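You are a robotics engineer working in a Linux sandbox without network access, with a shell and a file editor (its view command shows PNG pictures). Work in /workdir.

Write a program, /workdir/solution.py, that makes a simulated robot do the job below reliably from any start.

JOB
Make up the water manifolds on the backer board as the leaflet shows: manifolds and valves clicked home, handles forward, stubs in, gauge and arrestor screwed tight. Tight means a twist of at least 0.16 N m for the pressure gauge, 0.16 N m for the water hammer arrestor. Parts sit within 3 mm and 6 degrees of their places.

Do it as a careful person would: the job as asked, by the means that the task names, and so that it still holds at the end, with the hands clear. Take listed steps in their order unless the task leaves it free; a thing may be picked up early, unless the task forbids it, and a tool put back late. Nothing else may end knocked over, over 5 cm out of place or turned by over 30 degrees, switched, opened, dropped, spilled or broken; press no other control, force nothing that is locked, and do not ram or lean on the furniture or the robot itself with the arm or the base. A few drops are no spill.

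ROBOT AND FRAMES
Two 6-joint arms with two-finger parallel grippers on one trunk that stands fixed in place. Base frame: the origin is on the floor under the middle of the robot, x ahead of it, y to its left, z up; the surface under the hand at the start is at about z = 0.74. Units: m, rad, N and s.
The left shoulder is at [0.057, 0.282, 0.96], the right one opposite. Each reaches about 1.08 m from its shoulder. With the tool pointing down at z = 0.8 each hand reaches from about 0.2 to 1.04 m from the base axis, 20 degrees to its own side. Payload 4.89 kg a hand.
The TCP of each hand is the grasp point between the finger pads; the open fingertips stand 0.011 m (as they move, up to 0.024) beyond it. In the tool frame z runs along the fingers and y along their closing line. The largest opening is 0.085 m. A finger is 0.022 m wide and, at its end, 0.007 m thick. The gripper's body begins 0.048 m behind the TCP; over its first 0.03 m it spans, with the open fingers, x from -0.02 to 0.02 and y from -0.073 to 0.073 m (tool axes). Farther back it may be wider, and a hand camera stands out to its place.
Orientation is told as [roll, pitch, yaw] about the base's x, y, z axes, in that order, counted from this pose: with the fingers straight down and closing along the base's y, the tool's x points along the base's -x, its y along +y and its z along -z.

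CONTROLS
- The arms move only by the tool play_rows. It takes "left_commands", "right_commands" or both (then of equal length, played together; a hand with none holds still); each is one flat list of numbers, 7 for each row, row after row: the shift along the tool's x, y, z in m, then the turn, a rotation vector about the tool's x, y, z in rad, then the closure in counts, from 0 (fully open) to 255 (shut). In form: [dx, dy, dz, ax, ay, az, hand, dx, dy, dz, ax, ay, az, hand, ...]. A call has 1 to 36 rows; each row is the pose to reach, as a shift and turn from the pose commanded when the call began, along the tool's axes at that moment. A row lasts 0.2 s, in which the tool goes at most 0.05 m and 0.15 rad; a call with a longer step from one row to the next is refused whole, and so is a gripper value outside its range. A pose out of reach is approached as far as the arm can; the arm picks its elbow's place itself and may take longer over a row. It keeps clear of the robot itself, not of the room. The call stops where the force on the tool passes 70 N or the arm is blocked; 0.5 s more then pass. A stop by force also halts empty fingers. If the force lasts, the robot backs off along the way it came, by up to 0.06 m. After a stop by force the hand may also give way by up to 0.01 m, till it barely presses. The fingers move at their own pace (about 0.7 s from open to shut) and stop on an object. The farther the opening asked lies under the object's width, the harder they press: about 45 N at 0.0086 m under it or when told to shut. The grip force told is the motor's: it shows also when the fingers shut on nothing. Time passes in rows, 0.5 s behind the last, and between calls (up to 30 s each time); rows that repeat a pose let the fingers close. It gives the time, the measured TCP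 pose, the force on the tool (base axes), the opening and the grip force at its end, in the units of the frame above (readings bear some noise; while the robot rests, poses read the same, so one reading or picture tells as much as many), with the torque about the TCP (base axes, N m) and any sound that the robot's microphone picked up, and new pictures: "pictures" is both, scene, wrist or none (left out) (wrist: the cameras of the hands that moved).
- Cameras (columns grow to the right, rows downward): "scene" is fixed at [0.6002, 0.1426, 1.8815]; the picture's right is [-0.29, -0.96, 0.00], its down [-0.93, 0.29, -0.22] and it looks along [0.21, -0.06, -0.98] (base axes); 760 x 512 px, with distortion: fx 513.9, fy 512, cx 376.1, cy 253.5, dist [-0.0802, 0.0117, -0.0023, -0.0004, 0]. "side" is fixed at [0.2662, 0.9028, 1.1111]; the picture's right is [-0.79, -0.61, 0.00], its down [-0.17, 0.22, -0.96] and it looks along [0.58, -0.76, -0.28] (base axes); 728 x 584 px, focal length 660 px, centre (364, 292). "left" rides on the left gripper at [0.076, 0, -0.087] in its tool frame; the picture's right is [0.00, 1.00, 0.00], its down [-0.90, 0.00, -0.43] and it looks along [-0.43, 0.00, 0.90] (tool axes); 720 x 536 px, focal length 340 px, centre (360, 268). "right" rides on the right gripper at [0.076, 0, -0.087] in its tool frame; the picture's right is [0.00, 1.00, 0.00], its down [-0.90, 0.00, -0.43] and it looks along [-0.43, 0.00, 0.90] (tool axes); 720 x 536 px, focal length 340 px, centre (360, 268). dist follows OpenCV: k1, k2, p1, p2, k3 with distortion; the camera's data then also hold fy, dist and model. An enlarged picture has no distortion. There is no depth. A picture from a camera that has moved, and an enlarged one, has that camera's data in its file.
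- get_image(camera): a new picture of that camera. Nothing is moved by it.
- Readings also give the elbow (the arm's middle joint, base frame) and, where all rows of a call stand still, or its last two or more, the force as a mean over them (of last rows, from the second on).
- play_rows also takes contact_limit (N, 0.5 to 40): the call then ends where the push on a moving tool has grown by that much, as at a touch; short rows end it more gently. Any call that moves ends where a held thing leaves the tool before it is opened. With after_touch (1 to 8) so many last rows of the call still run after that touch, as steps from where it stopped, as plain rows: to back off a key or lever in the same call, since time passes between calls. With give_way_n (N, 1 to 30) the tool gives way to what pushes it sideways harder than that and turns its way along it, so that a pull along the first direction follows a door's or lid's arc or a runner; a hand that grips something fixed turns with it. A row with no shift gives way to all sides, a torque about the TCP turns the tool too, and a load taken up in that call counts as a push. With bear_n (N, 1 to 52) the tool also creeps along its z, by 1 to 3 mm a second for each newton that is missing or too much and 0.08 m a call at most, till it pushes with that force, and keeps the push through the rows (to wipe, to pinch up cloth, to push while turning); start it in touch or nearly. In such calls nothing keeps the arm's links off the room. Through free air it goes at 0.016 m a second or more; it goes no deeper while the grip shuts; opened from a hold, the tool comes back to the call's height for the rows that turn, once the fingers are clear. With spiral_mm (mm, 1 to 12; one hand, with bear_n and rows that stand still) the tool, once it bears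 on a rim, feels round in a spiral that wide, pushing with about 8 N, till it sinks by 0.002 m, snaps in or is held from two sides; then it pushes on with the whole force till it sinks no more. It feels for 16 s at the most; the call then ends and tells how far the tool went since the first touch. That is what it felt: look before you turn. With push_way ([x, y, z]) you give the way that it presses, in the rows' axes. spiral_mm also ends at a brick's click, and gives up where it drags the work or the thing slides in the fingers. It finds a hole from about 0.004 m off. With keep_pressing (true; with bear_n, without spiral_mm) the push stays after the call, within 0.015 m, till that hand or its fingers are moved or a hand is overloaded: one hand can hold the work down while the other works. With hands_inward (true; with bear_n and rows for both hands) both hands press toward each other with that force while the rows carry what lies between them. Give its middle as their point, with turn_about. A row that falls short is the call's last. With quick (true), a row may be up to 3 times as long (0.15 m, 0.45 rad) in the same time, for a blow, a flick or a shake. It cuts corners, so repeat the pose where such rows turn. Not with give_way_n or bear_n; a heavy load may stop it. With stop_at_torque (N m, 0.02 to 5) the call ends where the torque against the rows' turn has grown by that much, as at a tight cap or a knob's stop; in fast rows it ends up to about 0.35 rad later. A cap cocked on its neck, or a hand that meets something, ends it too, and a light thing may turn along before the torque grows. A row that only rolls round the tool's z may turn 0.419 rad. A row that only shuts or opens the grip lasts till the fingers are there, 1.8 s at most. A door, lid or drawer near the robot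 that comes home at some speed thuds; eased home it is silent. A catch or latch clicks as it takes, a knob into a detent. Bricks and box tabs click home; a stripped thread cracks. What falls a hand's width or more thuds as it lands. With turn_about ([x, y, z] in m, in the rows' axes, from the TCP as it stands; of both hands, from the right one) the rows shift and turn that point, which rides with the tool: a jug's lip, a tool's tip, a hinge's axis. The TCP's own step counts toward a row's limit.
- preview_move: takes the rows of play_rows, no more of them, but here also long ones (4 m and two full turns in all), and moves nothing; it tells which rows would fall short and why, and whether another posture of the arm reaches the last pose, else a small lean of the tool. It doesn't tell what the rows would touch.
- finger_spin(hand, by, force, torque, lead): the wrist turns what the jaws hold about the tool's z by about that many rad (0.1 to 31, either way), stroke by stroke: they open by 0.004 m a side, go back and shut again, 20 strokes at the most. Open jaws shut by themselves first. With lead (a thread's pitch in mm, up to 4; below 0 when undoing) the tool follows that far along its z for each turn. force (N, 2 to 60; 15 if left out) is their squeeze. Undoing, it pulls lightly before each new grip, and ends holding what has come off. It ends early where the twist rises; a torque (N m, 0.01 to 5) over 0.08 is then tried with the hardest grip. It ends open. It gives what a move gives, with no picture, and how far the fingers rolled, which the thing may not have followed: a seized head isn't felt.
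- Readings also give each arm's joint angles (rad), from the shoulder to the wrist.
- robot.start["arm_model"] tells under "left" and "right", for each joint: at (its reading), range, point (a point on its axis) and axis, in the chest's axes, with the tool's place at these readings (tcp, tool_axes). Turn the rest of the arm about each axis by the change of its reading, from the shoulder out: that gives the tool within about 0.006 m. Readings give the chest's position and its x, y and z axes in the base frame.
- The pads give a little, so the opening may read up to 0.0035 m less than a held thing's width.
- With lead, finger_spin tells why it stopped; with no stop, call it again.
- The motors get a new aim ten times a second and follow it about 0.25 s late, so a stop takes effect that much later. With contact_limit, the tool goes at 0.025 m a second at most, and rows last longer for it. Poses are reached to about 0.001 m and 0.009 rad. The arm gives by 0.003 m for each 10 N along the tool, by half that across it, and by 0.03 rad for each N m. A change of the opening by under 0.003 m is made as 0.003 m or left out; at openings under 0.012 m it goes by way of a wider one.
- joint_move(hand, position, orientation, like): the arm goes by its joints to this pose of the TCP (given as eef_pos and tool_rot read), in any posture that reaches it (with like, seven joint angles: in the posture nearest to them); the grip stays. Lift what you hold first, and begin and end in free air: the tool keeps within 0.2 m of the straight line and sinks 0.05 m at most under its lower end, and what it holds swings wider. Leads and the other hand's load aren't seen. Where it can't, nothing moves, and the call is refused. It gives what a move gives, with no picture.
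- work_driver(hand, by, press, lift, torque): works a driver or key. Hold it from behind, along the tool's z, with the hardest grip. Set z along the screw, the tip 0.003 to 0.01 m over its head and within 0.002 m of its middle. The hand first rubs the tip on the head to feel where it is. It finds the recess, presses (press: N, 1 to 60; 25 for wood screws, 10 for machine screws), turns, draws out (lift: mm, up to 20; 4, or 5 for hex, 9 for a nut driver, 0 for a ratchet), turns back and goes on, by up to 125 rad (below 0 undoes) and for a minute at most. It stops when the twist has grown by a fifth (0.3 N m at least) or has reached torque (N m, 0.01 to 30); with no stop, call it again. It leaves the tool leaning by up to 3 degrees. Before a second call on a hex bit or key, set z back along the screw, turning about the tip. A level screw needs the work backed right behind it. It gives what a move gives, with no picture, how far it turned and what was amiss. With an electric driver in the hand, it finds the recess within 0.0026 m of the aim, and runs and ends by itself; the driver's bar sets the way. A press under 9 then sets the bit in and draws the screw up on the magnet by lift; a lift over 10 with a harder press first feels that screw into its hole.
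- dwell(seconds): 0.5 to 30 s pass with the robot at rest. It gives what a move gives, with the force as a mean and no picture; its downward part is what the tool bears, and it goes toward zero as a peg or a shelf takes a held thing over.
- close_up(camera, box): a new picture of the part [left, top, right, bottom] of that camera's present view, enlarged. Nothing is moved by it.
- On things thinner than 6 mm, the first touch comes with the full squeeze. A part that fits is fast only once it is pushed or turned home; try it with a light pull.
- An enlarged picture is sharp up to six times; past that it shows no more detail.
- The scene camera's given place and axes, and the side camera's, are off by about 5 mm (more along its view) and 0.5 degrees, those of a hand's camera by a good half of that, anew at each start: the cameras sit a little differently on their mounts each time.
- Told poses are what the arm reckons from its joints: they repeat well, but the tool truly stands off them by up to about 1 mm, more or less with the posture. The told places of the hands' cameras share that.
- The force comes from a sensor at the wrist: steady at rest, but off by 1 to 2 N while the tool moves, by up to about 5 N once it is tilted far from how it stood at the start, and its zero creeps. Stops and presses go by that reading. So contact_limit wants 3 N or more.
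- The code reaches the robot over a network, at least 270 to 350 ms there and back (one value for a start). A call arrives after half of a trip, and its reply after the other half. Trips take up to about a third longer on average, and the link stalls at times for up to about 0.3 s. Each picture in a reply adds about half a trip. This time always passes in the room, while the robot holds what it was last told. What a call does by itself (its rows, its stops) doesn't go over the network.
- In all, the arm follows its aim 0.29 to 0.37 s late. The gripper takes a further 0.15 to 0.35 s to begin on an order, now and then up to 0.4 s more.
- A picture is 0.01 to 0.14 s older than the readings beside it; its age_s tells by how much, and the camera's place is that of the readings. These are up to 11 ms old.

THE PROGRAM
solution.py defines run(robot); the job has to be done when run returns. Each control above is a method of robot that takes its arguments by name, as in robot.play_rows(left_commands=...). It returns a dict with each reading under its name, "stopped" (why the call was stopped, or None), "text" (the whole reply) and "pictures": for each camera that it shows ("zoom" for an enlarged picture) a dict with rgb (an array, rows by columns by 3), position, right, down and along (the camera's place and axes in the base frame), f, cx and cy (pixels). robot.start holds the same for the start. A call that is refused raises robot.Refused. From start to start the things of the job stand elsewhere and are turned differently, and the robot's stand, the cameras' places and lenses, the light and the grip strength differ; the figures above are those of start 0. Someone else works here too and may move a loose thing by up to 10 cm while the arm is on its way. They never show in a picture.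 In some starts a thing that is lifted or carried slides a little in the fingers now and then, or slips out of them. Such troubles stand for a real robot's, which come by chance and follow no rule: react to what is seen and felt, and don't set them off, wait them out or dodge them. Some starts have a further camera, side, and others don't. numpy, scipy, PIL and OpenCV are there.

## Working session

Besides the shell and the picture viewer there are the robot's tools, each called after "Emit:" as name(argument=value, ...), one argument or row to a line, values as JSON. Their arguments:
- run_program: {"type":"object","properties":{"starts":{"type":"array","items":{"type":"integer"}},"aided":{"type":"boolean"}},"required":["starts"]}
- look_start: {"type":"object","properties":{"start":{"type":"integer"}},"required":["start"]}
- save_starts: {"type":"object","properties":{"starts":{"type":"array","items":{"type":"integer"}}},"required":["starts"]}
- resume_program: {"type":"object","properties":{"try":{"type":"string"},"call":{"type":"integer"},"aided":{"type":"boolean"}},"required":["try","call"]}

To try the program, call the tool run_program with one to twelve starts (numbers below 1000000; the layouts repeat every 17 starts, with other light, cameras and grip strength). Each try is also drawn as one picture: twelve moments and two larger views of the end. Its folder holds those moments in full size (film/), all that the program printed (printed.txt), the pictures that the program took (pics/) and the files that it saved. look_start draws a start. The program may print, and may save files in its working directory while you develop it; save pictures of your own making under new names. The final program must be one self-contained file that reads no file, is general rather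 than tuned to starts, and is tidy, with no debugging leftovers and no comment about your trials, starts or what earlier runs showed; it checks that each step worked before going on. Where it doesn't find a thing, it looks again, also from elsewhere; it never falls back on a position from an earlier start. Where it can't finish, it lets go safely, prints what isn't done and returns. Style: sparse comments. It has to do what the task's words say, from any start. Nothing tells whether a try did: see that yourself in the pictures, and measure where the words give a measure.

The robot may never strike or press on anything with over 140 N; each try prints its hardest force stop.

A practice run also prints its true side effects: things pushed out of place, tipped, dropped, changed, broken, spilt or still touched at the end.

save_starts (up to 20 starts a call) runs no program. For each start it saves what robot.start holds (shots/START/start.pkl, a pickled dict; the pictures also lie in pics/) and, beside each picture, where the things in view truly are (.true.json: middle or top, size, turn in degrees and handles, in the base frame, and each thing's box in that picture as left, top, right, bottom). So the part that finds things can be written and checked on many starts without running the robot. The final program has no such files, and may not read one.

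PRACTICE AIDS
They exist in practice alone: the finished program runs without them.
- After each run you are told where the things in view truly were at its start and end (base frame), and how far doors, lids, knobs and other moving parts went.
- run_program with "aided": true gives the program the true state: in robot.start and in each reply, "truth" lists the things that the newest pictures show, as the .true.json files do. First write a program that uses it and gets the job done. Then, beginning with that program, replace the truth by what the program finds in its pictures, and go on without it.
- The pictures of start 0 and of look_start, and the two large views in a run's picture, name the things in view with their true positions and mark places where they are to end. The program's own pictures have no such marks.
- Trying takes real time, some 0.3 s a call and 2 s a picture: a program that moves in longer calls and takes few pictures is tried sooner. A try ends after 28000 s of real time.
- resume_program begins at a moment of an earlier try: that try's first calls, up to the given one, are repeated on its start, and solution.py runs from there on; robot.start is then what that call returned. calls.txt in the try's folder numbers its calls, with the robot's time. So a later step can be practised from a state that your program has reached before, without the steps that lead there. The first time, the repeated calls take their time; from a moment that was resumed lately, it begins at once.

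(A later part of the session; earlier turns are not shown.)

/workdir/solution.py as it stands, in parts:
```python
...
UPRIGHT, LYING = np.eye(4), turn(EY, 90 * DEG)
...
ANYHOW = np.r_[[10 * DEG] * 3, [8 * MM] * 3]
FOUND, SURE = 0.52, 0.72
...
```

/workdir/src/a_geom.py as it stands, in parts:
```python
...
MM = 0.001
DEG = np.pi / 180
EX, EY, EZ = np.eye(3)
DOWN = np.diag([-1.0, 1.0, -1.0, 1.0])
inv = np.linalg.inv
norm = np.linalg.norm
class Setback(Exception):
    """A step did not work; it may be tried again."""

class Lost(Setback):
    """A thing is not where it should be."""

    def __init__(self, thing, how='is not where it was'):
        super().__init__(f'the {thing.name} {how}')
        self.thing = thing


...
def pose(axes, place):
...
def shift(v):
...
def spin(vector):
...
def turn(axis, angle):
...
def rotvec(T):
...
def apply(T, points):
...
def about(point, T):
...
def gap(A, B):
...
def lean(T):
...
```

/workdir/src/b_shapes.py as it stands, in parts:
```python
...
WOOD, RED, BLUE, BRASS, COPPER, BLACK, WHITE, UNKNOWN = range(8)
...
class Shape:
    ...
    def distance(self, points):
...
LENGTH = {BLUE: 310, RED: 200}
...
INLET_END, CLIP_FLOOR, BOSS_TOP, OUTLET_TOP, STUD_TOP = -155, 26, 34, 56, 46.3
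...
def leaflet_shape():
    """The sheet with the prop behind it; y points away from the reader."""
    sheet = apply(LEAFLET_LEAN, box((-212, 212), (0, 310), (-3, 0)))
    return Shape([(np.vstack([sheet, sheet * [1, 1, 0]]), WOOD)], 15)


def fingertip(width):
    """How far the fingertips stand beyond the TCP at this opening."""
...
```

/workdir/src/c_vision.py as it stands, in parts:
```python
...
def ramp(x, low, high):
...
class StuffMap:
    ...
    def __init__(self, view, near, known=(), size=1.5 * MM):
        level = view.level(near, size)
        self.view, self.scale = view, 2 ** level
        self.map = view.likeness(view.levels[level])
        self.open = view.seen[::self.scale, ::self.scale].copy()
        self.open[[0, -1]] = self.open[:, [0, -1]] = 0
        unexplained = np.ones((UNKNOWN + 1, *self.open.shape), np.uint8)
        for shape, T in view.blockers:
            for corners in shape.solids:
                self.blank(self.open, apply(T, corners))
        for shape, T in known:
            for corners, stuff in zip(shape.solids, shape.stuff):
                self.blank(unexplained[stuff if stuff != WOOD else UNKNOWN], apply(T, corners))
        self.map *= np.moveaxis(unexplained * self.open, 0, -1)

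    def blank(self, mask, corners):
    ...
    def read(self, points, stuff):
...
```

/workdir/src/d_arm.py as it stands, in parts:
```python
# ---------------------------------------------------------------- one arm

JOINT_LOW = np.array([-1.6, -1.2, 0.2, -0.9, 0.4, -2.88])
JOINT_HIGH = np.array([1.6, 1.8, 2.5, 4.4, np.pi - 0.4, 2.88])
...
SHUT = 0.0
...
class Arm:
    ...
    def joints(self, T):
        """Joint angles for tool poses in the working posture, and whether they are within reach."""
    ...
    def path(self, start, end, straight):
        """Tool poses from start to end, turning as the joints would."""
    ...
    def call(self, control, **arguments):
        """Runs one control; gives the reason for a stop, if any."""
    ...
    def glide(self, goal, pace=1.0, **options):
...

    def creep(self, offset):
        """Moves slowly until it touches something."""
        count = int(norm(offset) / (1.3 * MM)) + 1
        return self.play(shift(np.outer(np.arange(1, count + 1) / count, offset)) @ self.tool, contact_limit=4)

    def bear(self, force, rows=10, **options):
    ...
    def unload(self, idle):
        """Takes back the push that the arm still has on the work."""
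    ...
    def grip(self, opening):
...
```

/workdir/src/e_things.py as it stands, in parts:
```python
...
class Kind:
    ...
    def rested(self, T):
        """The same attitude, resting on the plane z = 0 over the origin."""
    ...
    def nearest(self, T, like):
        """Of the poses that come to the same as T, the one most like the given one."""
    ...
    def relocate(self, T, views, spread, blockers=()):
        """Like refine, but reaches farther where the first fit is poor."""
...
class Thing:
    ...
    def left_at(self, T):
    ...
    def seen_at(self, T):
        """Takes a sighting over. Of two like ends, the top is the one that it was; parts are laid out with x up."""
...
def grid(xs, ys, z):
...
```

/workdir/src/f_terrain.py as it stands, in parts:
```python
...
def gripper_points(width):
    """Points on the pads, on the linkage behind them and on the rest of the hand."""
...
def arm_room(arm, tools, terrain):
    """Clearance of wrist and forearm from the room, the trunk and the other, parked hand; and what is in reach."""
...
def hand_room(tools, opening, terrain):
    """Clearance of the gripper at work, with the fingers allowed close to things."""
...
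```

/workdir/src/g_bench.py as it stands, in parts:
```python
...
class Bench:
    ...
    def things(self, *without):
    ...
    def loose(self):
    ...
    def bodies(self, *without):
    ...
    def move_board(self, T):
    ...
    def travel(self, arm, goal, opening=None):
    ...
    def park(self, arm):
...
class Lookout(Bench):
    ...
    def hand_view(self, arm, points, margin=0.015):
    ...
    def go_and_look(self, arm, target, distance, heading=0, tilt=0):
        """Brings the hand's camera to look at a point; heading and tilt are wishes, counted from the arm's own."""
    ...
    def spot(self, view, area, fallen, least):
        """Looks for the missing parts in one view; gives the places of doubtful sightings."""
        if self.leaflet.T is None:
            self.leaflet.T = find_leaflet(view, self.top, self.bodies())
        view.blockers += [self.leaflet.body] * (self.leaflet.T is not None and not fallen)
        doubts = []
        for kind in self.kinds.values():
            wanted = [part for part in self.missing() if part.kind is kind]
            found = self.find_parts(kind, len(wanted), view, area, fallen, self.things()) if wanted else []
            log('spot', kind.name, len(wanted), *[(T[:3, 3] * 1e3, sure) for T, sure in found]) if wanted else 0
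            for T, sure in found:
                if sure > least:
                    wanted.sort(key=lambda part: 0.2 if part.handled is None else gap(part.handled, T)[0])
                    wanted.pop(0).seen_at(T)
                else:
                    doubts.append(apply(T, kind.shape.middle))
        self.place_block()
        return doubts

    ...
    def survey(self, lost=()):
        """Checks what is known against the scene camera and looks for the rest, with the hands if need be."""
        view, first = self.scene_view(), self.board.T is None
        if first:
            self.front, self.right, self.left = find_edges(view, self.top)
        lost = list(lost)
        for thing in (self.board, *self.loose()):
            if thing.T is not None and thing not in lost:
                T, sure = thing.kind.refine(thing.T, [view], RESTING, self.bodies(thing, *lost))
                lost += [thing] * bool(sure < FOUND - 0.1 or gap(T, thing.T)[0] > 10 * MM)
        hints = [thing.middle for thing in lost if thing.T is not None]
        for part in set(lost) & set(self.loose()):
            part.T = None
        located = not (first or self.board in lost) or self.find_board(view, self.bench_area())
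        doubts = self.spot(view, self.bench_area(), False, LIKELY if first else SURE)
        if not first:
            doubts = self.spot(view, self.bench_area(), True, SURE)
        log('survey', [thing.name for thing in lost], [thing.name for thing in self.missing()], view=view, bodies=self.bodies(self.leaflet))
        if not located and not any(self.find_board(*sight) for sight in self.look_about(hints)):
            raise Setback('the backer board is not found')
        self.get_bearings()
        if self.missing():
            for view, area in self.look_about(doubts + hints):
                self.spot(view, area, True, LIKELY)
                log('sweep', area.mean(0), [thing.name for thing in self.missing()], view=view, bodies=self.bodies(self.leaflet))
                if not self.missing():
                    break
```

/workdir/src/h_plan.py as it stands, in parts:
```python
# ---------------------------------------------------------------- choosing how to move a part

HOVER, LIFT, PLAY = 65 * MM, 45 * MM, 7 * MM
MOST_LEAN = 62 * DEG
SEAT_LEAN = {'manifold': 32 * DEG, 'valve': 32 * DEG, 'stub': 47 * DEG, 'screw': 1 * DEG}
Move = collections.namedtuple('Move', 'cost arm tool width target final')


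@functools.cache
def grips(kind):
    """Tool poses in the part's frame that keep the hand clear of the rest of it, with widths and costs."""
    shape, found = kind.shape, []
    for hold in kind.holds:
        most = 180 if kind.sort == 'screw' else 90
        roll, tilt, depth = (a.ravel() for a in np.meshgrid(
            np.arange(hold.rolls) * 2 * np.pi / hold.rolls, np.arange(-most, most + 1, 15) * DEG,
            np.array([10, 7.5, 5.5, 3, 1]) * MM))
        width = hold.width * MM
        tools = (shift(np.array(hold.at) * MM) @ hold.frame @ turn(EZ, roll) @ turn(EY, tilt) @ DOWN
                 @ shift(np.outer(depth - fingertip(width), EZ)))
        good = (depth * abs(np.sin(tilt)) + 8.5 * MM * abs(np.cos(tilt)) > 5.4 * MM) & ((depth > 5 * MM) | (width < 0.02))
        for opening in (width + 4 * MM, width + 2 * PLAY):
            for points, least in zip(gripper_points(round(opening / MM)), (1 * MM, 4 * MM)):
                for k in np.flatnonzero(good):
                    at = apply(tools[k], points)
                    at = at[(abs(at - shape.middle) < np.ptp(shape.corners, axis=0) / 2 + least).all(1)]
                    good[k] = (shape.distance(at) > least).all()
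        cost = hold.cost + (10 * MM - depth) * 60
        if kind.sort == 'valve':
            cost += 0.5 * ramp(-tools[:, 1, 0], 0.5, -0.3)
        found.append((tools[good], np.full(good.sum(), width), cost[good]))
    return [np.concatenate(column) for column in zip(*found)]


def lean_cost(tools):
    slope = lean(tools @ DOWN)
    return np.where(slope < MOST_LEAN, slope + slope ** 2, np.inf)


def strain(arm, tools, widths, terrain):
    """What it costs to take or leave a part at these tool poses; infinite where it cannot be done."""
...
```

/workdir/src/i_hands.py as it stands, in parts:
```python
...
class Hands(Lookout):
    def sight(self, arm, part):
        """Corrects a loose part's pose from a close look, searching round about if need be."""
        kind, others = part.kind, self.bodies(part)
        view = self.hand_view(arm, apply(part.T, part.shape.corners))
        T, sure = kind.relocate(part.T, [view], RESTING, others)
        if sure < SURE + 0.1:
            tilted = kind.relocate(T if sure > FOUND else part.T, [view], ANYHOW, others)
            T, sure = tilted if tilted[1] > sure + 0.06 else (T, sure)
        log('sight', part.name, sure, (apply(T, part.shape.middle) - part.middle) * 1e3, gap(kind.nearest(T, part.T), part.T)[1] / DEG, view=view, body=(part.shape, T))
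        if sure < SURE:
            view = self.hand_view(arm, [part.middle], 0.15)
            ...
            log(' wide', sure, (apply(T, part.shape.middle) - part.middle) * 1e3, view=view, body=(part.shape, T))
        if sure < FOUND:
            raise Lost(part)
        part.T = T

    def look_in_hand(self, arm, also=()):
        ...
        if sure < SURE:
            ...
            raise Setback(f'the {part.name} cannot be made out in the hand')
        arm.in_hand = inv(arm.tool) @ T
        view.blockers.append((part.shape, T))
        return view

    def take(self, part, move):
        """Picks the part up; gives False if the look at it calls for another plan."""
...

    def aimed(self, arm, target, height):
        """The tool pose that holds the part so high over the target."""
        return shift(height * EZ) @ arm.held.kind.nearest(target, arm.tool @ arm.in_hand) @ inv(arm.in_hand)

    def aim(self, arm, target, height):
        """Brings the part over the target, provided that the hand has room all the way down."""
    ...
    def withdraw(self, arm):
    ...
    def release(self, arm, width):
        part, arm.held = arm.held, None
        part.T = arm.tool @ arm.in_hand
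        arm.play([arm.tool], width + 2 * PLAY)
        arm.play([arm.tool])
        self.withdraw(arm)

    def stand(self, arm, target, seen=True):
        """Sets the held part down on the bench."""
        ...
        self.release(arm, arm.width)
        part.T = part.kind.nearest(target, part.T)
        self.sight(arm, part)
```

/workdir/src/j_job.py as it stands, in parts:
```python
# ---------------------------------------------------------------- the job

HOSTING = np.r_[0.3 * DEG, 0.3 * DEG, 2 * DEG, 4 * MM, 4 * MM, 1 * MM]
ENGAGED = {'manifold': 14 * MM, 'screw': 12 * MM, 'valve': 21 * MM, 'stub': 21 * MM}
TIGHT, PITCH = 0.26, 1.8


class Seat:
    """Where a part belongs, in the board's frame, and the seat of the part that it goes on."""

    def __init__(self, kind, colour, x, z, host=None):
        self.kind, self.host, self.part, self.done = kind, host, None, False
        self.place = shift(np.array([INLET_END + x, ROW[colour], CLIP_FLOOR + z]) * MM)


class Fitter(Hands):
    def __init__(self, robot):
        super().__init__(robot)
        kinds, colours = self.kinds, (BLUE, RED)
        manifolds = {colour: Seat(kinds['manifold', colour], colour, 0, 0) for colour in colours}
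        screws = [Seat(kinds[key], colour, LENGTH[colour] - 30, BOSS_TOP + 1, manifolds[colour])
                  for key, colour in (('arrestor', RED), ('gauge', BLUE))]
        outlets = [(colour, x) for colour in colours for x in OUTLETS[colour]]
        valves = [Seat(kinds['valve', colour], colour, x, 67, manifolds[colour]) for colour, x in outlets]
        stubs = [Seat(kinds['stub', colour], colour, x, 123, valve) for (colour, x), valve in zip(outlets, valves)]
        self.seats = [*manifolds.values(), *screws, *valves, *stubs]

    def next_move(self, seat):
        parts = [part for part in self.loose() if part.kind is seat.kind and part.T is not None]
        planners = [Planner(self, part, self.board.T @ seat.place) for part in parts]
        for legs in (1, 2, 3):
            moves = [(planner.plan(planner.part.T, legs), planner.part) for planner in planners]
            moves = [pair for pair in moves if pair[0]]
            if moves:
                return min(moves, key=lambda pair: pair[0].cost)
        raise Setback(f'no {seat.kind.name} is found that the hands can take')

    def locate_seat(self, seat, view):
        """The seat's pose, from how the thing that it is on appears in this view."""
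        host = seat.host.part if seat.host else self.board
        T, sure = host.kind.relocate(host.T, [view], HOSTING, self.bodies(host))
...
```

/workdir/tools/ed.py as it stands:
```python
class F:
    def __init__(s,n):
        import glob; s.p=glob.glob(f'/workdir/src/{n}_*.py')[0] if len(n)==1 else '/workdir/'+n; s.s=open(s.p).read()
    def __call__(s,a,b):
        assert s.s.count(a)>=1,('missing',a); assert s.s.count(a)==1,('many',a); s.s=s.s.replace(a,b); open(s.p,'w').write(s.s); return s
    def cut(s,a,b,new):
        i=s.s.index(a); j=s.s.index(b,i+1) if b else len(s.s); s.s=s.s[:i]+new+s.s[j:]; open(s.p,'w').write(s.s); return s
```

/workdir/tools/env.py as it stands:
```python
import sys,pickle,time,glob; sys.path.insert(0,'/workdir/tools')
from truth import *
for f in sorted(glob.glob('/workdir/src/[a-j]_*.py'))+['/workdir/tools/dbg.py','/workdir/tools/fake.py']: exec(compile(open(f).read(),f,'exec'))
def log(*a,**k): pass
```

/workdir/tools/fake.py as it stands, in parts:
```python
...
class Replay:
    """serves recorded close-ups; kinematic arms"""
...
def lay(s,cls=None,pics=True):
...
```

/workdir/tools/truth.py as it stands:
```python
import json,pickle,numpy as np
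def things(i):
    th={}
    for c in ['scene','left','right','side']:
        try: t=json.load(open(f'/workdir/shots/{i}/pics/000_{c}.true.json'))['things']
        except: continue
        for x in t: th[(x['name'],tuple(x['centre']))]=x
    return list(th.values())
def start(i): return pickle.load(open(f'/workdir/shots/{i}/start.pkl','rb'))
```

```bash
cd /workdir; python - <<'EOF'
import sys; sys.path.insert(0,'tools')
from ed import F
F('g')("""        view.blockers += [self.leaflet.body] * (self.leaflet.T is not None and not fallen)
""","")
F('b')("np.vstack([sheet, sheet * [1, 1, 0]]), WOOD)], 15)","np.vstack([sheet, sheet * [1, 1, 0]]), UNKNOWN)], 15)")
F('c')("""                self.blank(unexplained[stuff if stuff != WOOD else UNKNOWN], apply(T, corners))
""","""                if stuff != WOOD:
                    self.blank(self.open if stuff == UNKNOWN else unexplained[stuff], apply(T, corners))
""")
h=F('h')
h.cut("# ------",None,'''# ---------------------------------------------------------------- choosing how to move a part

HOVER, LIFT = 65 * MM, 45 * MM
PLAY, TIGHT_PLAY = 7 * MM, 3.5 * MM
MOST_LEAN = 62 * DEG
SEAT_LEAN = {'manifold': 32 * DEG, 'valve': 32 * DEG, 'stub': 47 * DEG, 'screw': 1 * DEG}
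Move = collections.namedtuple('Move', 'cost arm tool width target final')


@functools.cache
def grips(kind):
    """Tool poses in the part's frame that keep the hand clear of the rest of it, with widths and costs."""
    shape, found = kind.shape, []
    for hold in kind.holds:
        most = 180 if kind.sort == 'screw' else 90
        roll, tilt, depth = (a.ravel() for a in np.meshgrid(
            np.arange(hold.rolls) * 2 * np.pi / hold.rolls, np.arange(-most, most + 1, 15) * DEG,
            np.array([10, 7.5, 5.5, 3, 1]) * MM))
        width = hold.width * MM
        tools = (shift(np.array(hold.at) * MM) @ hold.frame @ turn(EZ, roll) @ turn(EY, tilt) @ DOWN
                 @ shift(np.outer(depth - fingertip(width), EZ)))
        cover = depth * abs(np.sin(tilt)) + 8.5 * MM * abs(np.cos(tilt))
        good = (cover > 2.9 * MM) & ((depth > 2 * MM) | (width < 0.02))
        for opening in (width + 4 * MM, width + 2 * PLAY):
            for points, least in zip(gripper_points(round(opening / MM)), (1 * MM, 4 * MM)):
                for k in np.flatnonzero(good):
                    at = apply(tools[k], points)
                    at = at[(abs(at - shape.middle) < np.ptp(shape.corners, axis=0) / 2 + least).all(1)]
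                    good[k] = (shape.distance(at) > least).all()
        cost = hold.cost + (10 * MM - depth) * 60 + 1.5 * (cover < 5.4 * MM) + (depth < 5 * MM) * (width > 0.02)
        if kind.sort == 'valve':
            cost += 0.5 * ramp(-tools[:, 1, 0], 0.5, -0.3)
        found.append((tools[good], np.full(good.sum(), width), cost[good]))
    return [np.concatenate(column) for column in zip(*found)]


def lean_cost(tools):
    slope = lean(tools @ DOWN)
    return np.where(slope < MOST_LEAN, slope + slope ** 2, np.inf)


def entry_room(tools, opening, terrain):
    """Clearance of the open hand on its way in."""
    return np.min([hand_room(tools @ shift(-back * HOVER * EZ), opening, terrain) for back in (0, 0.25, 0.5, 1)], axis=0)


def roomy(tool, width, terrain):
    """How wide the jaws may open round something of this width."""
    fits = entry_room(tool[None], width + 2 * PLAY, terrain)[0] > 0.5 * MM
    return width + 2 * (PLAY if fits else TIGHT_PLAY)


def strain(arm, tools, widths, terrain):
    """What it costs to take or leave a part at these tool poses; infinite where it cannot be done."""
    cost, widths = lean_cost(tools), np.broadcast_to(widths, len(tools))
    for back, up in ((0, 0), (HOVER, 0), (0, LIFT)):
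        k = np.flatnonzero(cost < np.inf)
        if len(k):
            room, reachable = arm_room(arm, shift(up * EZ) @ tools[k] @ shift(-back * EZ), terrain)
            cost[k] += np.where((room > 0) & reachable, 0.5 * ramp(room, 0.02, 0), np.inf)
    for width in np.unique(widths):
        for measure, play, lack in ((hand_room, 0, np.inf), (entry_room, TIGHT_PLAY, np.inf), (entry_room, PLAY, 1.5)):
            k = np.flatnonzero((cost < np.inf) & (widths == width))
            if len(k):
                room = measure(tools[k], width + 2 * play, terrain)
                cost[k] += np.where(room > 0.5 * MM, 0.2 * ramp(room, 5 * MM, 0), lack)
    q = arm.joints(tools)[0]
    slack = np.minimum(q - JOINT_LOW, JOINT_HIGH - q)
    return cost + 0.6 * ramp(slack, 0.45, 0).sum(-1) + 0.05 * abs(q[..., 5])


class Planner:
    """Finds a way to a seat: in one move, or by putting the part on the bench and gripping it anew."""

    def __init__(self, bench, part, seat, without=None):
        self.bench, self.part, self.kind = bench, part, part.kind
        self.terrain = bench.terrain(part, without)
        self.seats = seat @ turn(EZ, np.arange(24 if part.kind.round else 1) * 15 * DEG)
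        if part.kind.sort == 'stub':
            self.seats = np.concatenate([self.seats, self.seats @ DOWN])
        self.known = {}

    def takes(self, arm, T):
        key = arm.name, T.tobytes()
        if key not in self.known:
            tools, widths, costs = grips(self.kind)
            self.known[key] = costs + strain(arm, T @ tools, widths, self.terrain)
        return self.known[key]

    def can_take(self, T):
        return any(self.takes(arm, T).min() < np.inf for arm in self.bench.arms)

    def move(self, source, targets, final=False):
        tools, widths, _ = grips(self.kind)
        moves = []
        for arm in self.bench.arms:
            take = self.takes(arm, source)
            target, k = (a.ravel() for a in np.meshgrid(np.arange(len(targets)), np.flatnonzero(take < np.inf)))
            ends = targets[target] @ tools[k]
            order = np.argsort(take[k] + lean_cost(ends))
            order = order[lean(ends[order] @ DOWN) < (SEAT_LEAN[self.kind.sort] if final else MOST_LEAN)]
            order = order[arm.joints(ends[order])[1]] if len(order) else order
            for n in range(0, min(len(order), 1200), 300):
                chunk = order[n:n + 300]
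                cost = take[k[chunk]] + strain(arm, ends[chunk], widths[k[chunk]], self.terrain)
                if cost.min() < np.inf:
                    best = chunk[cost.argmin()]
                    moves.append(Move(cost.min(), arm, source @ tools[k[best]], widths[k[best]],
                                      targets[target[best]], final))
                    break
        return min(moves, key=lambda move: move.cost, default=None)

    def stands(self, rest, near, away=0.0):
        """Batches of poses on the ten handiest free spots of the bench."""
        bench, terrain, shape = self.bench, self.terrain, self.part.shape
        spots = grid(np.arange(bench.front + 0.07, 1.0, 0.02), np.arange(bench.right + 0.08, bench.left - 0.08, 0.02),
                     bench.top).reshape(-1, 3)
        space = terrain.height(ndimage.distance_transform_edt(terrain.fine < bench.top + 5 * MM) * terrain.CELL, spots)
        for spot in bench.bad_spots:
            space = np.minimum(space, norm((spots - spot)[:, :2], axis=1) - 0.04)
        reach = np.min([norm((spots - arm.base)[:, :2], axis=1) for arm in bench.arms], axis=0)
        edge = np.min([spots[:, 0] - bench.front, spots[:, 1] - bench.right, bench.left - spots[:, 1]], axis=0)
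        cost = (1.2 * ramp(space, 0.1, 0.03) + ramp(edge, 0.17, 0.05) + 8 * np.maximum(abs(reach - 0.66) - 0.1, 0)
                + norm(spots - near, axis=1) + norm(spots - self.seats[0, :3, 3], axis=1))
        cost[(space < 0.035) | (norm(spots - near, axis=1) < away)] = np.inf
        outline, count = np.vstack([shape.corners, shape.skin[:200]]), 0
        while cost.min() < np.inf and count < 10:
            spot = spots[cost.argmin()]
            cost[norm(spots - spot, axis=1) < 0.07] = np.inf
            poses = shift(spot) @ turn(EZ, np.arange(24) * 15 * DEG) @ rest
            points = apply(poses, outline)
            free = (terrain.height(terrain.ample, points) < bench.top + 0.02) & (points[..., 0] > bench.front + 0.02)
            if free.all(1).any():
                count += 1
                yield poses[free.all(1)]

    def plan(self, source, legs):
        """The first move of a way with so many legs."""
        if legs == 1 or not self.can_take(source):
            return self.move(source, self.seats, True)
        rests = [self.kind.rests[0]]
        if legs > 2:
            rests = self.kind.rests + [self.kind.rested(LYING)] * (self.kind is self.bench.kinds['gauge'])
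        for rest in rests:
            dead_ends = 0
            for poses in self.stands(rest, source[:3, 3]):
                for _ in range(3):
                    move = self.move(source, poses) if len(poses) and dead_ends < 24 // legs ** 2 + 4 else None
                    if move is None:
                        break
                    if self.plan(move.target, legs - 1):
                        return move
                    dead_ends += 1
                    poses = poses[[gap(T, move.target)[1] > 40 * DEG for T in poses]]
        return None

    def aside(self):
        """A move that takes the part well away from where it is."""
        for rest in self.kind.rests[::-1]:
            for poses in self.stands(rest, self.part.middle, 0.15):
                move = self.move(self.part.T, poses)
                if move:
                    return move
        return None

    def put_down(self, arm):
        """A free spot for the part as it now sits in the hand."""
        T = arm.tool @ arm.in_hand
        for rest in (*(rest @ twin for rest in self.kind.rests for twin in self.kind.twins), self.kind.rested(T)):
            for poses in self.stands(rest, T[:3, 3]):
                if self.kind.round:
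                    poses = (poses[:, None] @ turn(EZ, np.arange(12) * 30 * DEG)).reshape(-1, 4, 4)
                cost = strain(arm, poses @ inv(arm.in_hand), arm.width, self.terrain)
                if cost.min() < np.inf:
                    return poses[cost.argmin()]
        raise Setback(f'there is no place to put the {self.part.name} down')


''')
i=F('i')
i("""        if sure < FOUND:
            raise Lost(part)
        part.T = T
""","""        if sure < FOUND:
            raise Lost(part)
        part.seen_at(T)
""")
i("""        arm.in_hand = inv(arm.tool) @ T
""","""        arm.in_hand = inv(arm.tool) @ (T if kind.sort == 'screw' else kind.nearest(T, expected))
""")
i.cut("    def take(","    def aimed(",'''    def reach_in(self, arm, part, tool):
        """Brings the open jaws from the hover pose round the part."""
        arm.glide(tool @ shift(-0.7 * HOVER * EZ))
        if arm.glide(tool, contact_limit=6):
            if gap(arm.tool, tool)[0] > 5 * MM:
                self.withdraw(arm)
                raise Lost(part, 'has something in the way')
            arm.play([arm.tool @ shift(-1.5 * MM * EZ)] * 2)

    def take(self, part, move):
        """Picks the part up; gives False if the look at it calls for another plan."""
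        arm, before, terrain = move.arm, part.T, self.terrain(part)
        self.travel(arm, move.tool @ shift(-HOVER * EZ), roomy(move.tool, move.width, terrain))
        self.sight(arm, part)
        tool = (part.kind.nearest(part.T, before) if part.kind.round else part.T) @ inv(before) @ move.tool
        far, turned = gap(tool, move.tool)
        if far > 15 * MM or turned > 10 * DEG or hand_room(tool[None], arm.opening, terrain)[0] < -1 * MM:
            return False
        self.reach_in(arm, part, tool)
        opening = arm.opening
        arm.grip(SHUT)
        log('grip', arm.width * 1e3, arm.force)
        if not -4 * MM < arm.width - move.width < 2.5 * MM:
            arm.grip(max(opening, arm.width + 2 * TIGHT_PLAY))
            self.withdraw(arm)
            raise Lost(part, 'was not between the fingers')
        arm.held, arm.in_hand = part, inv(arm.tool) @ part.T
        arm.glide(shift(LIFT * EZ) @ arm.tool, 0.5)
        return True

''')
i("""        return shift(height * EZ) @ arm.held.kind.nearest(target, arm.tool @ arm.in_hand) @ inv(arm.in_hand)
""","""        return shift(height * EZ) @ arm.held.kind.nearest(target, arm.tool @ arm.in_hand) @ inv(arm.in_hand)
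""")
i("""        part.T = arm.tool @ arm.in_hand
        arm.play([arm.tool], width + 2 * PLAY)
        arm.play([arm.tool])
""","""        part.left_at(arm.tool @ arm.in_hand)
        arm.grip(roomy(arm.tool, width, self.terrain(part)))
""")
i("""        part.T = part.kind.nearest(target, part.T)
""","""        part.seen_at(target)
""")
j=F('j')
j.cut("# ------",None,'''# ---------------------------------------------------------------- the job

HOSTING = np.r_[0.3 * DEG, 0.3 * DEG, 2 * DEG, 4 * MM, 4 * MM, 1 * MM]
ENGAGED = {'manifold': 14 * MM, 'screw': 12 * MM, 'valve': 21 * MM, 'stub': 21 * MM}
TIGHT, PITCH = 0.26, 1.8


class Fitter(Hands):
    def next_move(self, seat):
        """The next move towards filling the seat, and the part to be moved; that may be one in the way."""
        goal = self.board.T @ seat.place
        parts = [part for part in self.loose() if part.kind is seat.kind and part.T is not None]
        planners = [Planner(self, part, goal) for part in parts]
        for legs in (1, 2, 3):
            moves = [(planner.plan(planner.part.T, legs), planner.part) for planner in planners]
            moves = [pair for pair in moves if pair[0]]
            if moves:
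                return min(moves, key=lambda pair: pair[0].cost)
        for part in parts:
            others = [other for other in self.loose() if other is not part and other.T is not None]
            others.sort(key=lambda other: norm(other.middle - [part.middle, goal[:3, 3]], axis=1).min())
            for other in others[:3]:
                planner = Planner(self, part, goal, other)
                if any(planner.plan(part.T, legs) for legs in (1, 2, 3)):
                    move = Planner(self, other, goal).aside()
                    if move:
                        return move, other
        raise Stuck(f'no {seat.kind.name} is found that the hands can take')

    def locate_seat(self, seat, view):
        """The seat's pose, from how the thing that it is on appears in this view."""
        host = seat.host.part if seat.host else self.board
        T, sure = host.kind.relocate(host.T, [view], HOSTING, self.bodies(host))
        log('host', host.name, sure, (T @ inv(host.T) @ self.board.T @ seat.place - self.board.T @ seat.place)[:3, 3] * 1e3, rotvec(T @ inv(host.T)) / DEG, view=view, body=(host.shape, T))
        if sure < FOUND:
            raise Lost(self.board)
        found = (T @ inv(host.T) @ self.board.T @ seat.place)[:3, 3]
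        if seat.kind.sort != 'stub':
            self.move_board(T @ inv(host.T) @ self.board.T)
        goal = self.board.T @ seat.place
        return pose(goal[:3, :3], [*found[:2], goal[2, 3]])

    def proud(self, arm, goal):
        """How high the held part still is over its seat."""
        return arm.tool[2, 3] - self.aimed(arm, goal, 0)[2, 3]

    def enter(self, arm, seat):
        """Lines the held part up by sight and lets it in as far as it goes with a light push."""
        sort, depth = seat.kind.sort, ENGAGED[seat.kind.sort]
        rim = depth - (2.5 if sort == 'screw' else 6) * MM
        for _ in range(3):
            for height in (16 * MM, 7 * MM):
                view = self.look_in_hand(arm, [(self.board.T @ seat.place)[:3, 3] - 0.05 * EZ])
                goal = self.locate_seat(seat, view)
                self.aim(arm, goal, depth + height)
            idle = arm.force
            log('over', (arm.tool - self.aimed(arm, goal, 0))[:3, 3] * 1e3)
            arm.creep(-(self.proud(arm, goal) + 4 * MM) * EZ)
            arm.bear(8 if sort == 'screw' else 14)
            log('entered', (arm.tool - self.aimed(arm, goal, 0))[:3, 3] * 1e3, arm.force - idle)
            if rim < self.proud(arm, goal) < depth + 5 * MM:
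                arm.unload(idle)
                arm.bear(10, 3, spiral_mm=4)
                log('spiral', (arm.tool - self.aimed(arm, goal, 0))[:3, 3] * 1e3, arm.force - idle)
            if self.proud(arm, goal) < rim:
                return goal, idle
            arm.unload(idle)
            arm.glide(self.aimed(arm, goal, LIFT), 0.4)
        raise Setback(f'the {seat.kind.name} does not go in')

    def comes_off(self, arm):
        """Tries the held part with a light pull, and lifts it clear if it follows."""
        if arm.creep(12 * MM * EZ, 6):
            arm.glide(shift(-1.5 * MM * EZ) @ arm.tool)
            return False
        arm.glide(shift(LIFT * EZ) @ arm.tool, 0.3)
        return True

    def screw_down(self, arm, goal):
        """Turns the held part until it is tight. One that binds too early is taken off again."""
        wanted, rolled = self.proud(arm, goal) / (PITCH * MM) * 2 * np.pi, 0
        for _ in range(2):
            stopped = arm.call(self.robot.finger_spin, hand=arm.name, by=16, force=25, torque=TIGHT, lead=PITCH)
            rolled += arm.reply['fingers rolled']
            if stopped:
                break
        log('screwed', wanted, rolled, stopped, arm.heard)
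        if stopped and rolled < wanted - 2.5 * np.pi:
            arm.call(self.robot.finger_spin, hand=arm.name, by=-rolled - 4, force=40, lead=-PITCH)
            arm.grip(SHUT)
            if self.comes_off(arm):
                raise Setback(f'the {arm.held.name} bound on its thread')
        return 'twist' in str(stopped)

    def click_in(self, arm, goal, idle):
        """Pushes the held part home as hard as the grip allows. A valve that meets no catch is upside down."""
        if arm.held.kind.sort == 'valve' and 'snap' not in arm.heard and self.proud(arm, goal) < 3.3 * MM:
            arm.bear(24)
            arm.unload(idle)
            if 'snap' not in arm.heard and self.comes_off(arm):
                arm.in_hand = arm.in_hand @ DOWN
                raise Setback(f'the {arm.held.name} was upside down')
        for force in (24, 31):
            if 'snap' not in arm.heard:
                arm.bear(force)
                log('bear', force, (arm.tool - self.aimed(arm, goal, 0))[:3, 3] * 1e3, arm.force - idle)
        arm.unload(idle)
        return 'snap' in arm.heard

    def press_home(self, arm, part):
        """Presses a part that has not clicked yet from above, with the fingertips."""
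        top, opening = [0, 0, 32], 13 * MM
        if part.kind.sort == 'manifold':
            top, opening = [LENGTH[part.kind.stuff] / 2 - 5, 0, OUTLET_TOP], SHUT
        heading, tilt = (a.ravel() for a in np.meshgrid(np.arange(24) * 15 * DEG, np.arange(-30, 31, 10) * DEG))
        tips = np.outer(np.sign(tilt), -8.5 * MM * EX) + fingertip(opening) * EZ
        tools = shift(apply(part.T, np.array(top) * MM)) @ turn(EZ, heading) @ turn(EY, tilt) @ DOWN @ shift(-tips)
        cost = strain(arm, shift(10 * MM * EZ) @ tools, opening, self.terrain(part)) + abs(tilt)
        self.travel(arm, shift(25 * MM * EZ) @ tools[cost.argmin()], opening)
        arm.play([arm.tool] * 2)
        idle = arm.force
        arm.creep(-30 * MM * EZ)
        for force in (38, 46, 52):
            if 'snap' not in arm.heard:
                arm.bear(force)
                log('press', force, (arm.tool - tools[cost.argmin()])[:3, 3] * 1e3, arm.force - idle)
        arm.unload(idle)
        self.withdraw(arm)
        return 'snap' in arm.heard

    def inspect(self, arm, seat):
        """How the part sits: its pose, and its distance and turn from its place."""
        part, views = seat.part, []
        for again in (False, True):
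            if again:
                self.go_and_look(arm, part.middle, 0.2, 45 * DEG, 45 * DEG)
            views.append(self.hand_view(arm, apply(part.T, part.shape.corners), 0.025))
            T, sure = part.kind.relocate(part.T, views, ANYHOW, self.bodies(part))
            T = part.kind.nearest(T, part.T)
            off, turned = norm(apply(T, part.shape.middle) - part.middle), gap(T, part.T)[1]
            log('SEATED', part.name, sure, (apply(T, part.shape.middle) - part.middle) * 1e3, rotvec(T @ inv(part.T)) / DEG, view=views[-1], body=(part.shape, T))
            if sure > LIKELY and off < 3.5 * MM and turned < 4 * DEG:
                break
        return T, (off if sure > FOUND else np.inf), turned

    def set_handle(self, arm, part, T):
        """Turns a seated valve, seen at T, until its handle faces forward."""
        hold = T @ inv(arm.in_hand)
        self.travel(arm, hold @ shift(-HOVER * EZ), roomy(hold, 27 * MM, self.terrain(part)))
        self.reach_in(arm, part, hold)
        opening = arm.opening
        arm.grip(SHUT)
        yaw = rotvec(part.T @ inv(T))[2]
        arm.glide(about(part.T[:3, 3], turn(EZ, yaw)) @ arm.tool, 0.1, stop_at_torque=0.5)
        arm.grip(opening)
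        self.withdraw(arm)

    def mount(self, arm, seat, target):
        part, sort, width = arm.held, seat.kind.sort, arm.width
        self.travel(arm, shift(LIFT * EZ) @ target @ inv(arm.in_hand))
        arm.heard = ''
        goal, idle = self.enter(arm, seat)
        if sort in ('manifold', 'valve'):
            fast = self.click_in(arm, goal, idle)
        else:
            arm.unload(idle)
            fast = sort == 'stub' or self.screw_down(arm, goal)
        self.release(arm, width)
        seat.part, part.place = part, inv(self.board.T) @ goal
        self.move_board(self.board.T)
        T, off, turned = self.inspect(arm, seat)
        if not fast and off < 10 * MM and sort != 'screw':
            fast = self.press_home(arm, part)
            T, off, turned = self.inspect(arm, seat)
        if fast and sort == 'valve' and off < np.inf and turned > 4 * DEG:
            self.set_handle(arm, part, T)
            T, off, turned = self.inspect(arm, seat)
        seat.done = fast and off < 5 * MM and turned < 6 * DEG
        if not seat.done and (sort == 'stub' or not fast):
            seat.part = part.place = None
            raise Lost(part, 'does not sit right')

    def advance(self, seat):
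        """One move towards filling the seat."""
        move, part = self.next_move(seat)
        log('move', part.name, move.arm.name, move.cost, lean(move.tool @ DOWN) / DEG, part.middle * 1e3, 'final' if move.final else move.target[:3, 3] * 1e3)
        if self.take(part, move):
            if move.final:
                self.mount(move.arm, seat, move.target)
            else:
                self.stand(move.arm, move.target)

    def empty_hands(self):
        """Puts down whatever the hands hold; gives the things that were lost on the way."""
        lost = []
        for arm in self.arms:
            if arm.held:
                try:
                    self.stand(arm, Planner(self, arm.held, arm.tool).put_down(arm), seen=False)
                except Lost as loss:
                    lost.append(loss.thing)
        return lost

    def work(self):
        lost, unsure = [], True
        for seat in self.seats:
            patience = 30
            while patience > 0 and not seat.part and (seat.host is None or seat.host.part):
                patience -= 1
                try:
                    if unsure:
                        lost += self.empty_hands()
                        self.survey(lost)
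                        lost, unsure = [], False
                    self.advance(seat)
                except Setback as setback:
                    log('SETBACK', setback)
                    lost, unsure = lost + [setback.thing] if isinstance(setback, Lost) else lost, True
                    patience -= 10 if isinstance(setback, Stuck) else 1

    def finish(self):
        for _ in range(3):
            try:
                self.empty_hands()
                for arm in self.arms:
                    self.park(arm)
                break
            except Setback as setback:
                print(f'While clearing the hands: {setback}.')


def run(robot):
    fitter = Fitter(robot)
    fitter.work()
    fitter.finish()
    undone = [seat.kind.name for seat in fitter.seats if not seat.done]
    print('Not done: ' + ', '.join(undone) if undone else 'Done.')
''')
F('a')('''class Lost(Setback):''','''class Stuck(Setback):
    """A step cannot be done as things stand."""


class Lost(Setback):''')
F('g')("raise Setback('the backer board is not found')","raise Stuck('the backer board is not found')")
d=F('d')
d("def creep(self, offset):","def creep(self, offset, limit=4):")
d("contact_limit=4)","contact_limit=limit)")
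EOF
cat > tools/dry.py <<'EOF'
exec(open('/workdir/tools/env.py').read())
class Dry(Fitter):
    """perfect senses"""
    verbose=False
    def survey(s,lost=()):
        for a in s.arms: s.park(a)
        if 'left' not in s.tints:
            for arm in s.arms:
                for heading, tilt in np.array([(0, 20), (70, -10), (0, -20), (-70, 10), (-140, -15)]) * DEG:
                    s.go_and_look(arm, s.board.middle + 0.05 * arm.side * EY, 0.3, heading, tilt)
                s.tints[arm.name]=1
    def sight(s,arm,part): part.seen_at(part.T)
    def look_in_hand(s,arm,also=()):
        n=s.rng.normal(size=6)*[.005,.03,.005,.001,.0002,.001]*s.noise
        if not getattr(arm,'looked',False): arm.in_hand=shift(n[3:])@spin(n[:3])@arm.in_hand; arm.looked=True
    def locate_seat(s,seat,view): return s.board.T@seat.place
    def take(s,part,move):
        s.robot.block=move.width; move.arm.looked=False; r=Fitter.take(s,part,move); return r
    def enter(s,arm,seat):
        goal=s.board.T@seat.place; s.look_in_hand(arm)
        for h in (16,7): s.aim(arm,goal,ENGAGED[seat.kind.sort]+h*MM)
        arm.glide(s.aimed(arm,goal,0)); return goal,arm.force
    def click_in(s,*a): return True
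    def screw_down(s,*a): return True
    def inspect(s,arm,seat): return seat.part.T,0,0
def creep(s,offset,limit=4): s.glide(shift(offset+6*MM*EZ)@s.tool)
Arm.creep=creep
_pr=Replay.play_rows
def pr(s,**kw):
    out=_pr(s,**kw)
    for h in('left','right'):
        if h+'_commands' in kw: out[h+'_width']=s.state[h+'_width']=max(out[h+'_width'],getattr(s,'block',0))
    out['stopped']=None; return out
Replay.play_rows=pr
def dry(s,noise=1,seed=0):
    b=lay(s,Dry,False); b.rng=np.random.default_rng(seed); b.noise=noise
    for t in things(s):
        if t['name']=='cold manifold' and b.parts[0].T is None: b.parts[0].T=shift([*t['centre'][:2],.74])@turn(EZ,t['yaw']*DEG)@b.parts[0].kind.rests[0]
    return b
EOF
cat > tmp/t15.py <<'EOF'
exec(open('tools/dry.py').read())
def log(*a,**k):
    global out
    if a[0]=='move': out+=f" {a[1].split()[-1][:3]}{a[2][0].upper()}{a[3]:.1f}"+('!' if isinstance(a[-1],str) else '')
    if a[0]=='SETBACK': out+=f' <<{a[1]}>>'
for s in map(int,sys.argv[1:]):
    out=''; t=time.time(); b=dry(s); b.work(); b.finish()
    print(s,f'{time.time()-t:.0f}s',f'{b.robot.t:.0f}',sum(not x.done for x in b.seats),out[:900],flush=True)
EOF
export OMP_NUM_THREADS=1 OPENBLAS_NUM_THREADS=1; python tmp/t12.py 0 3 5 8 4;  timeout 500 python tmp/t15.py 0 3
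```

```text
0 22s 514 5  manR3.8 manR0.7! manL5.9! <<no water hammer arrestor is found that the hands can take>> <<no water hammer arrestor is found that the hands can take>> <<no water hammer arrestor is found that the hands can take>> gauL0.0! valL4.0 valL3.9 valL0.1! valL4.0 valL4.1 valL0.1! valL4.3 valL0.9 valL4.0 valL0.1! <<no cold valve is found that the hands can take>> <<no cold valve is found that the hands can take>> <<no cold valve is found that the hands can take>> valL4.0 valL7.8! <<no hot valve is found that the hands can take>> <<no hot valve is found that the hands can take>> <<no hot valve is found that the hands can take>> stuR0.0! stuR0.0! stuR0.0! stuL3.4!
3 28s 561 5  manR2.5! manR2.0 manR5.0 manR0.7! <<no water hammer arrestor is found that the hands can take>> <<no water hammer arrestor is found that the hands can take>> <<no water hammer arrestor is found that the hands can take>> gauL0.0 gauL0.9 gauR0.0! valL6.9! valL4.1 valL4.0 valL0.1! valL4.0 valL0.1! valL4.2 valL3.9 valL0.1! <<no cold valve is found that the hands can take>> <<no cold valve is found that the hands can take>> <<no cold valve is found that the hands can take>> valL3.9 valL4.0 valL0.1! <<no hot valve is found that the hands can take>> <<no hot valve is found that the hands can take>> <<no hot valve is found that the hands can take>> stuR0.7! stuL2.9! stuR0.0! stuR0.0!Traceback (most recent call last):
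  File "/workdir/tmp/t12.py", line 8, in <module>
    b.survey(); out=f'{s} {time.time()-t:.0f}s '
    ~~~~~~~~^^
  File "/workdir/src/g_bench.py", line 321, in survey
    self.get_bearings()
    ~~~~~~~~~~~~~~~~~^^
  File "/workdir/src/g_bench.py", line 206, in get_bearings
    T = self.calibrate(arm)
  File "/workdir/src/g_bench.py", line 188, in calibrate
    views.append(self.hand_view(arm, apply(board.T, board.shape.corners)))
                 ~~~~~~~~~~~~~~^^^^^^^^^^^^^^^^^^^^^^^^^^^^^^^^^^^^^^^^^^
  File "/workdir/src/g_bench.py", line 142, in hand_view
    picture = self.enlarge(arm.name, arm.picture, points, arm.tool @ arm.camera @ inv(camera_pose(arm.picture)))
  File "/workdir/src/g_bench.py", line 138, in enlarge
    return self.robot.close_up(camera=camera, box=corners)['pictures']['zoom']
           ~~~~~~~~~~~~~~~~~~~^^^^^^^^^^^^^^^^^^^^^^^^^^^^
  File "/workdir/tools/fake.py", line 7, in close_up
    def close_up(s,camera,box): return {'pictures':{'zoom':s.pics.pop(0)}}
                                                           ~~~~~~~~~~^^^
IndexError: pop from empty list
```

```bash
cd /workdir; ls; wc -l src/*; cat mk
```

```text
__pycache__
exp
keep
mk
pics
runs
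shots
solution.py
src
start0
tmp
tools
   99 src/a_geom.py
  190 src/b_shapes.py
  284 src/c_vision.py
  150 src/d_arm.py
  219 src/e_things.py
   84 src/f_terrain.py
  329 src/g_bench.py
  178 src/h_plan.py
  114 src/i_hands.py
  237 src/j_job.py
 1884 total
#!/bin/sh
# mk exp.py [state.pkl]
cd /workdir; cat src/[a-j]_*.py exp/dev.py "$1" > solution.py
[ -n "$2" ] && python -c "
import base64,zlib,sys
print('STATE=%r'%base64.b64encode(zlib.compress(open('$2','rb').read())))" >> solution.py
python -m py_compile solution.py
```

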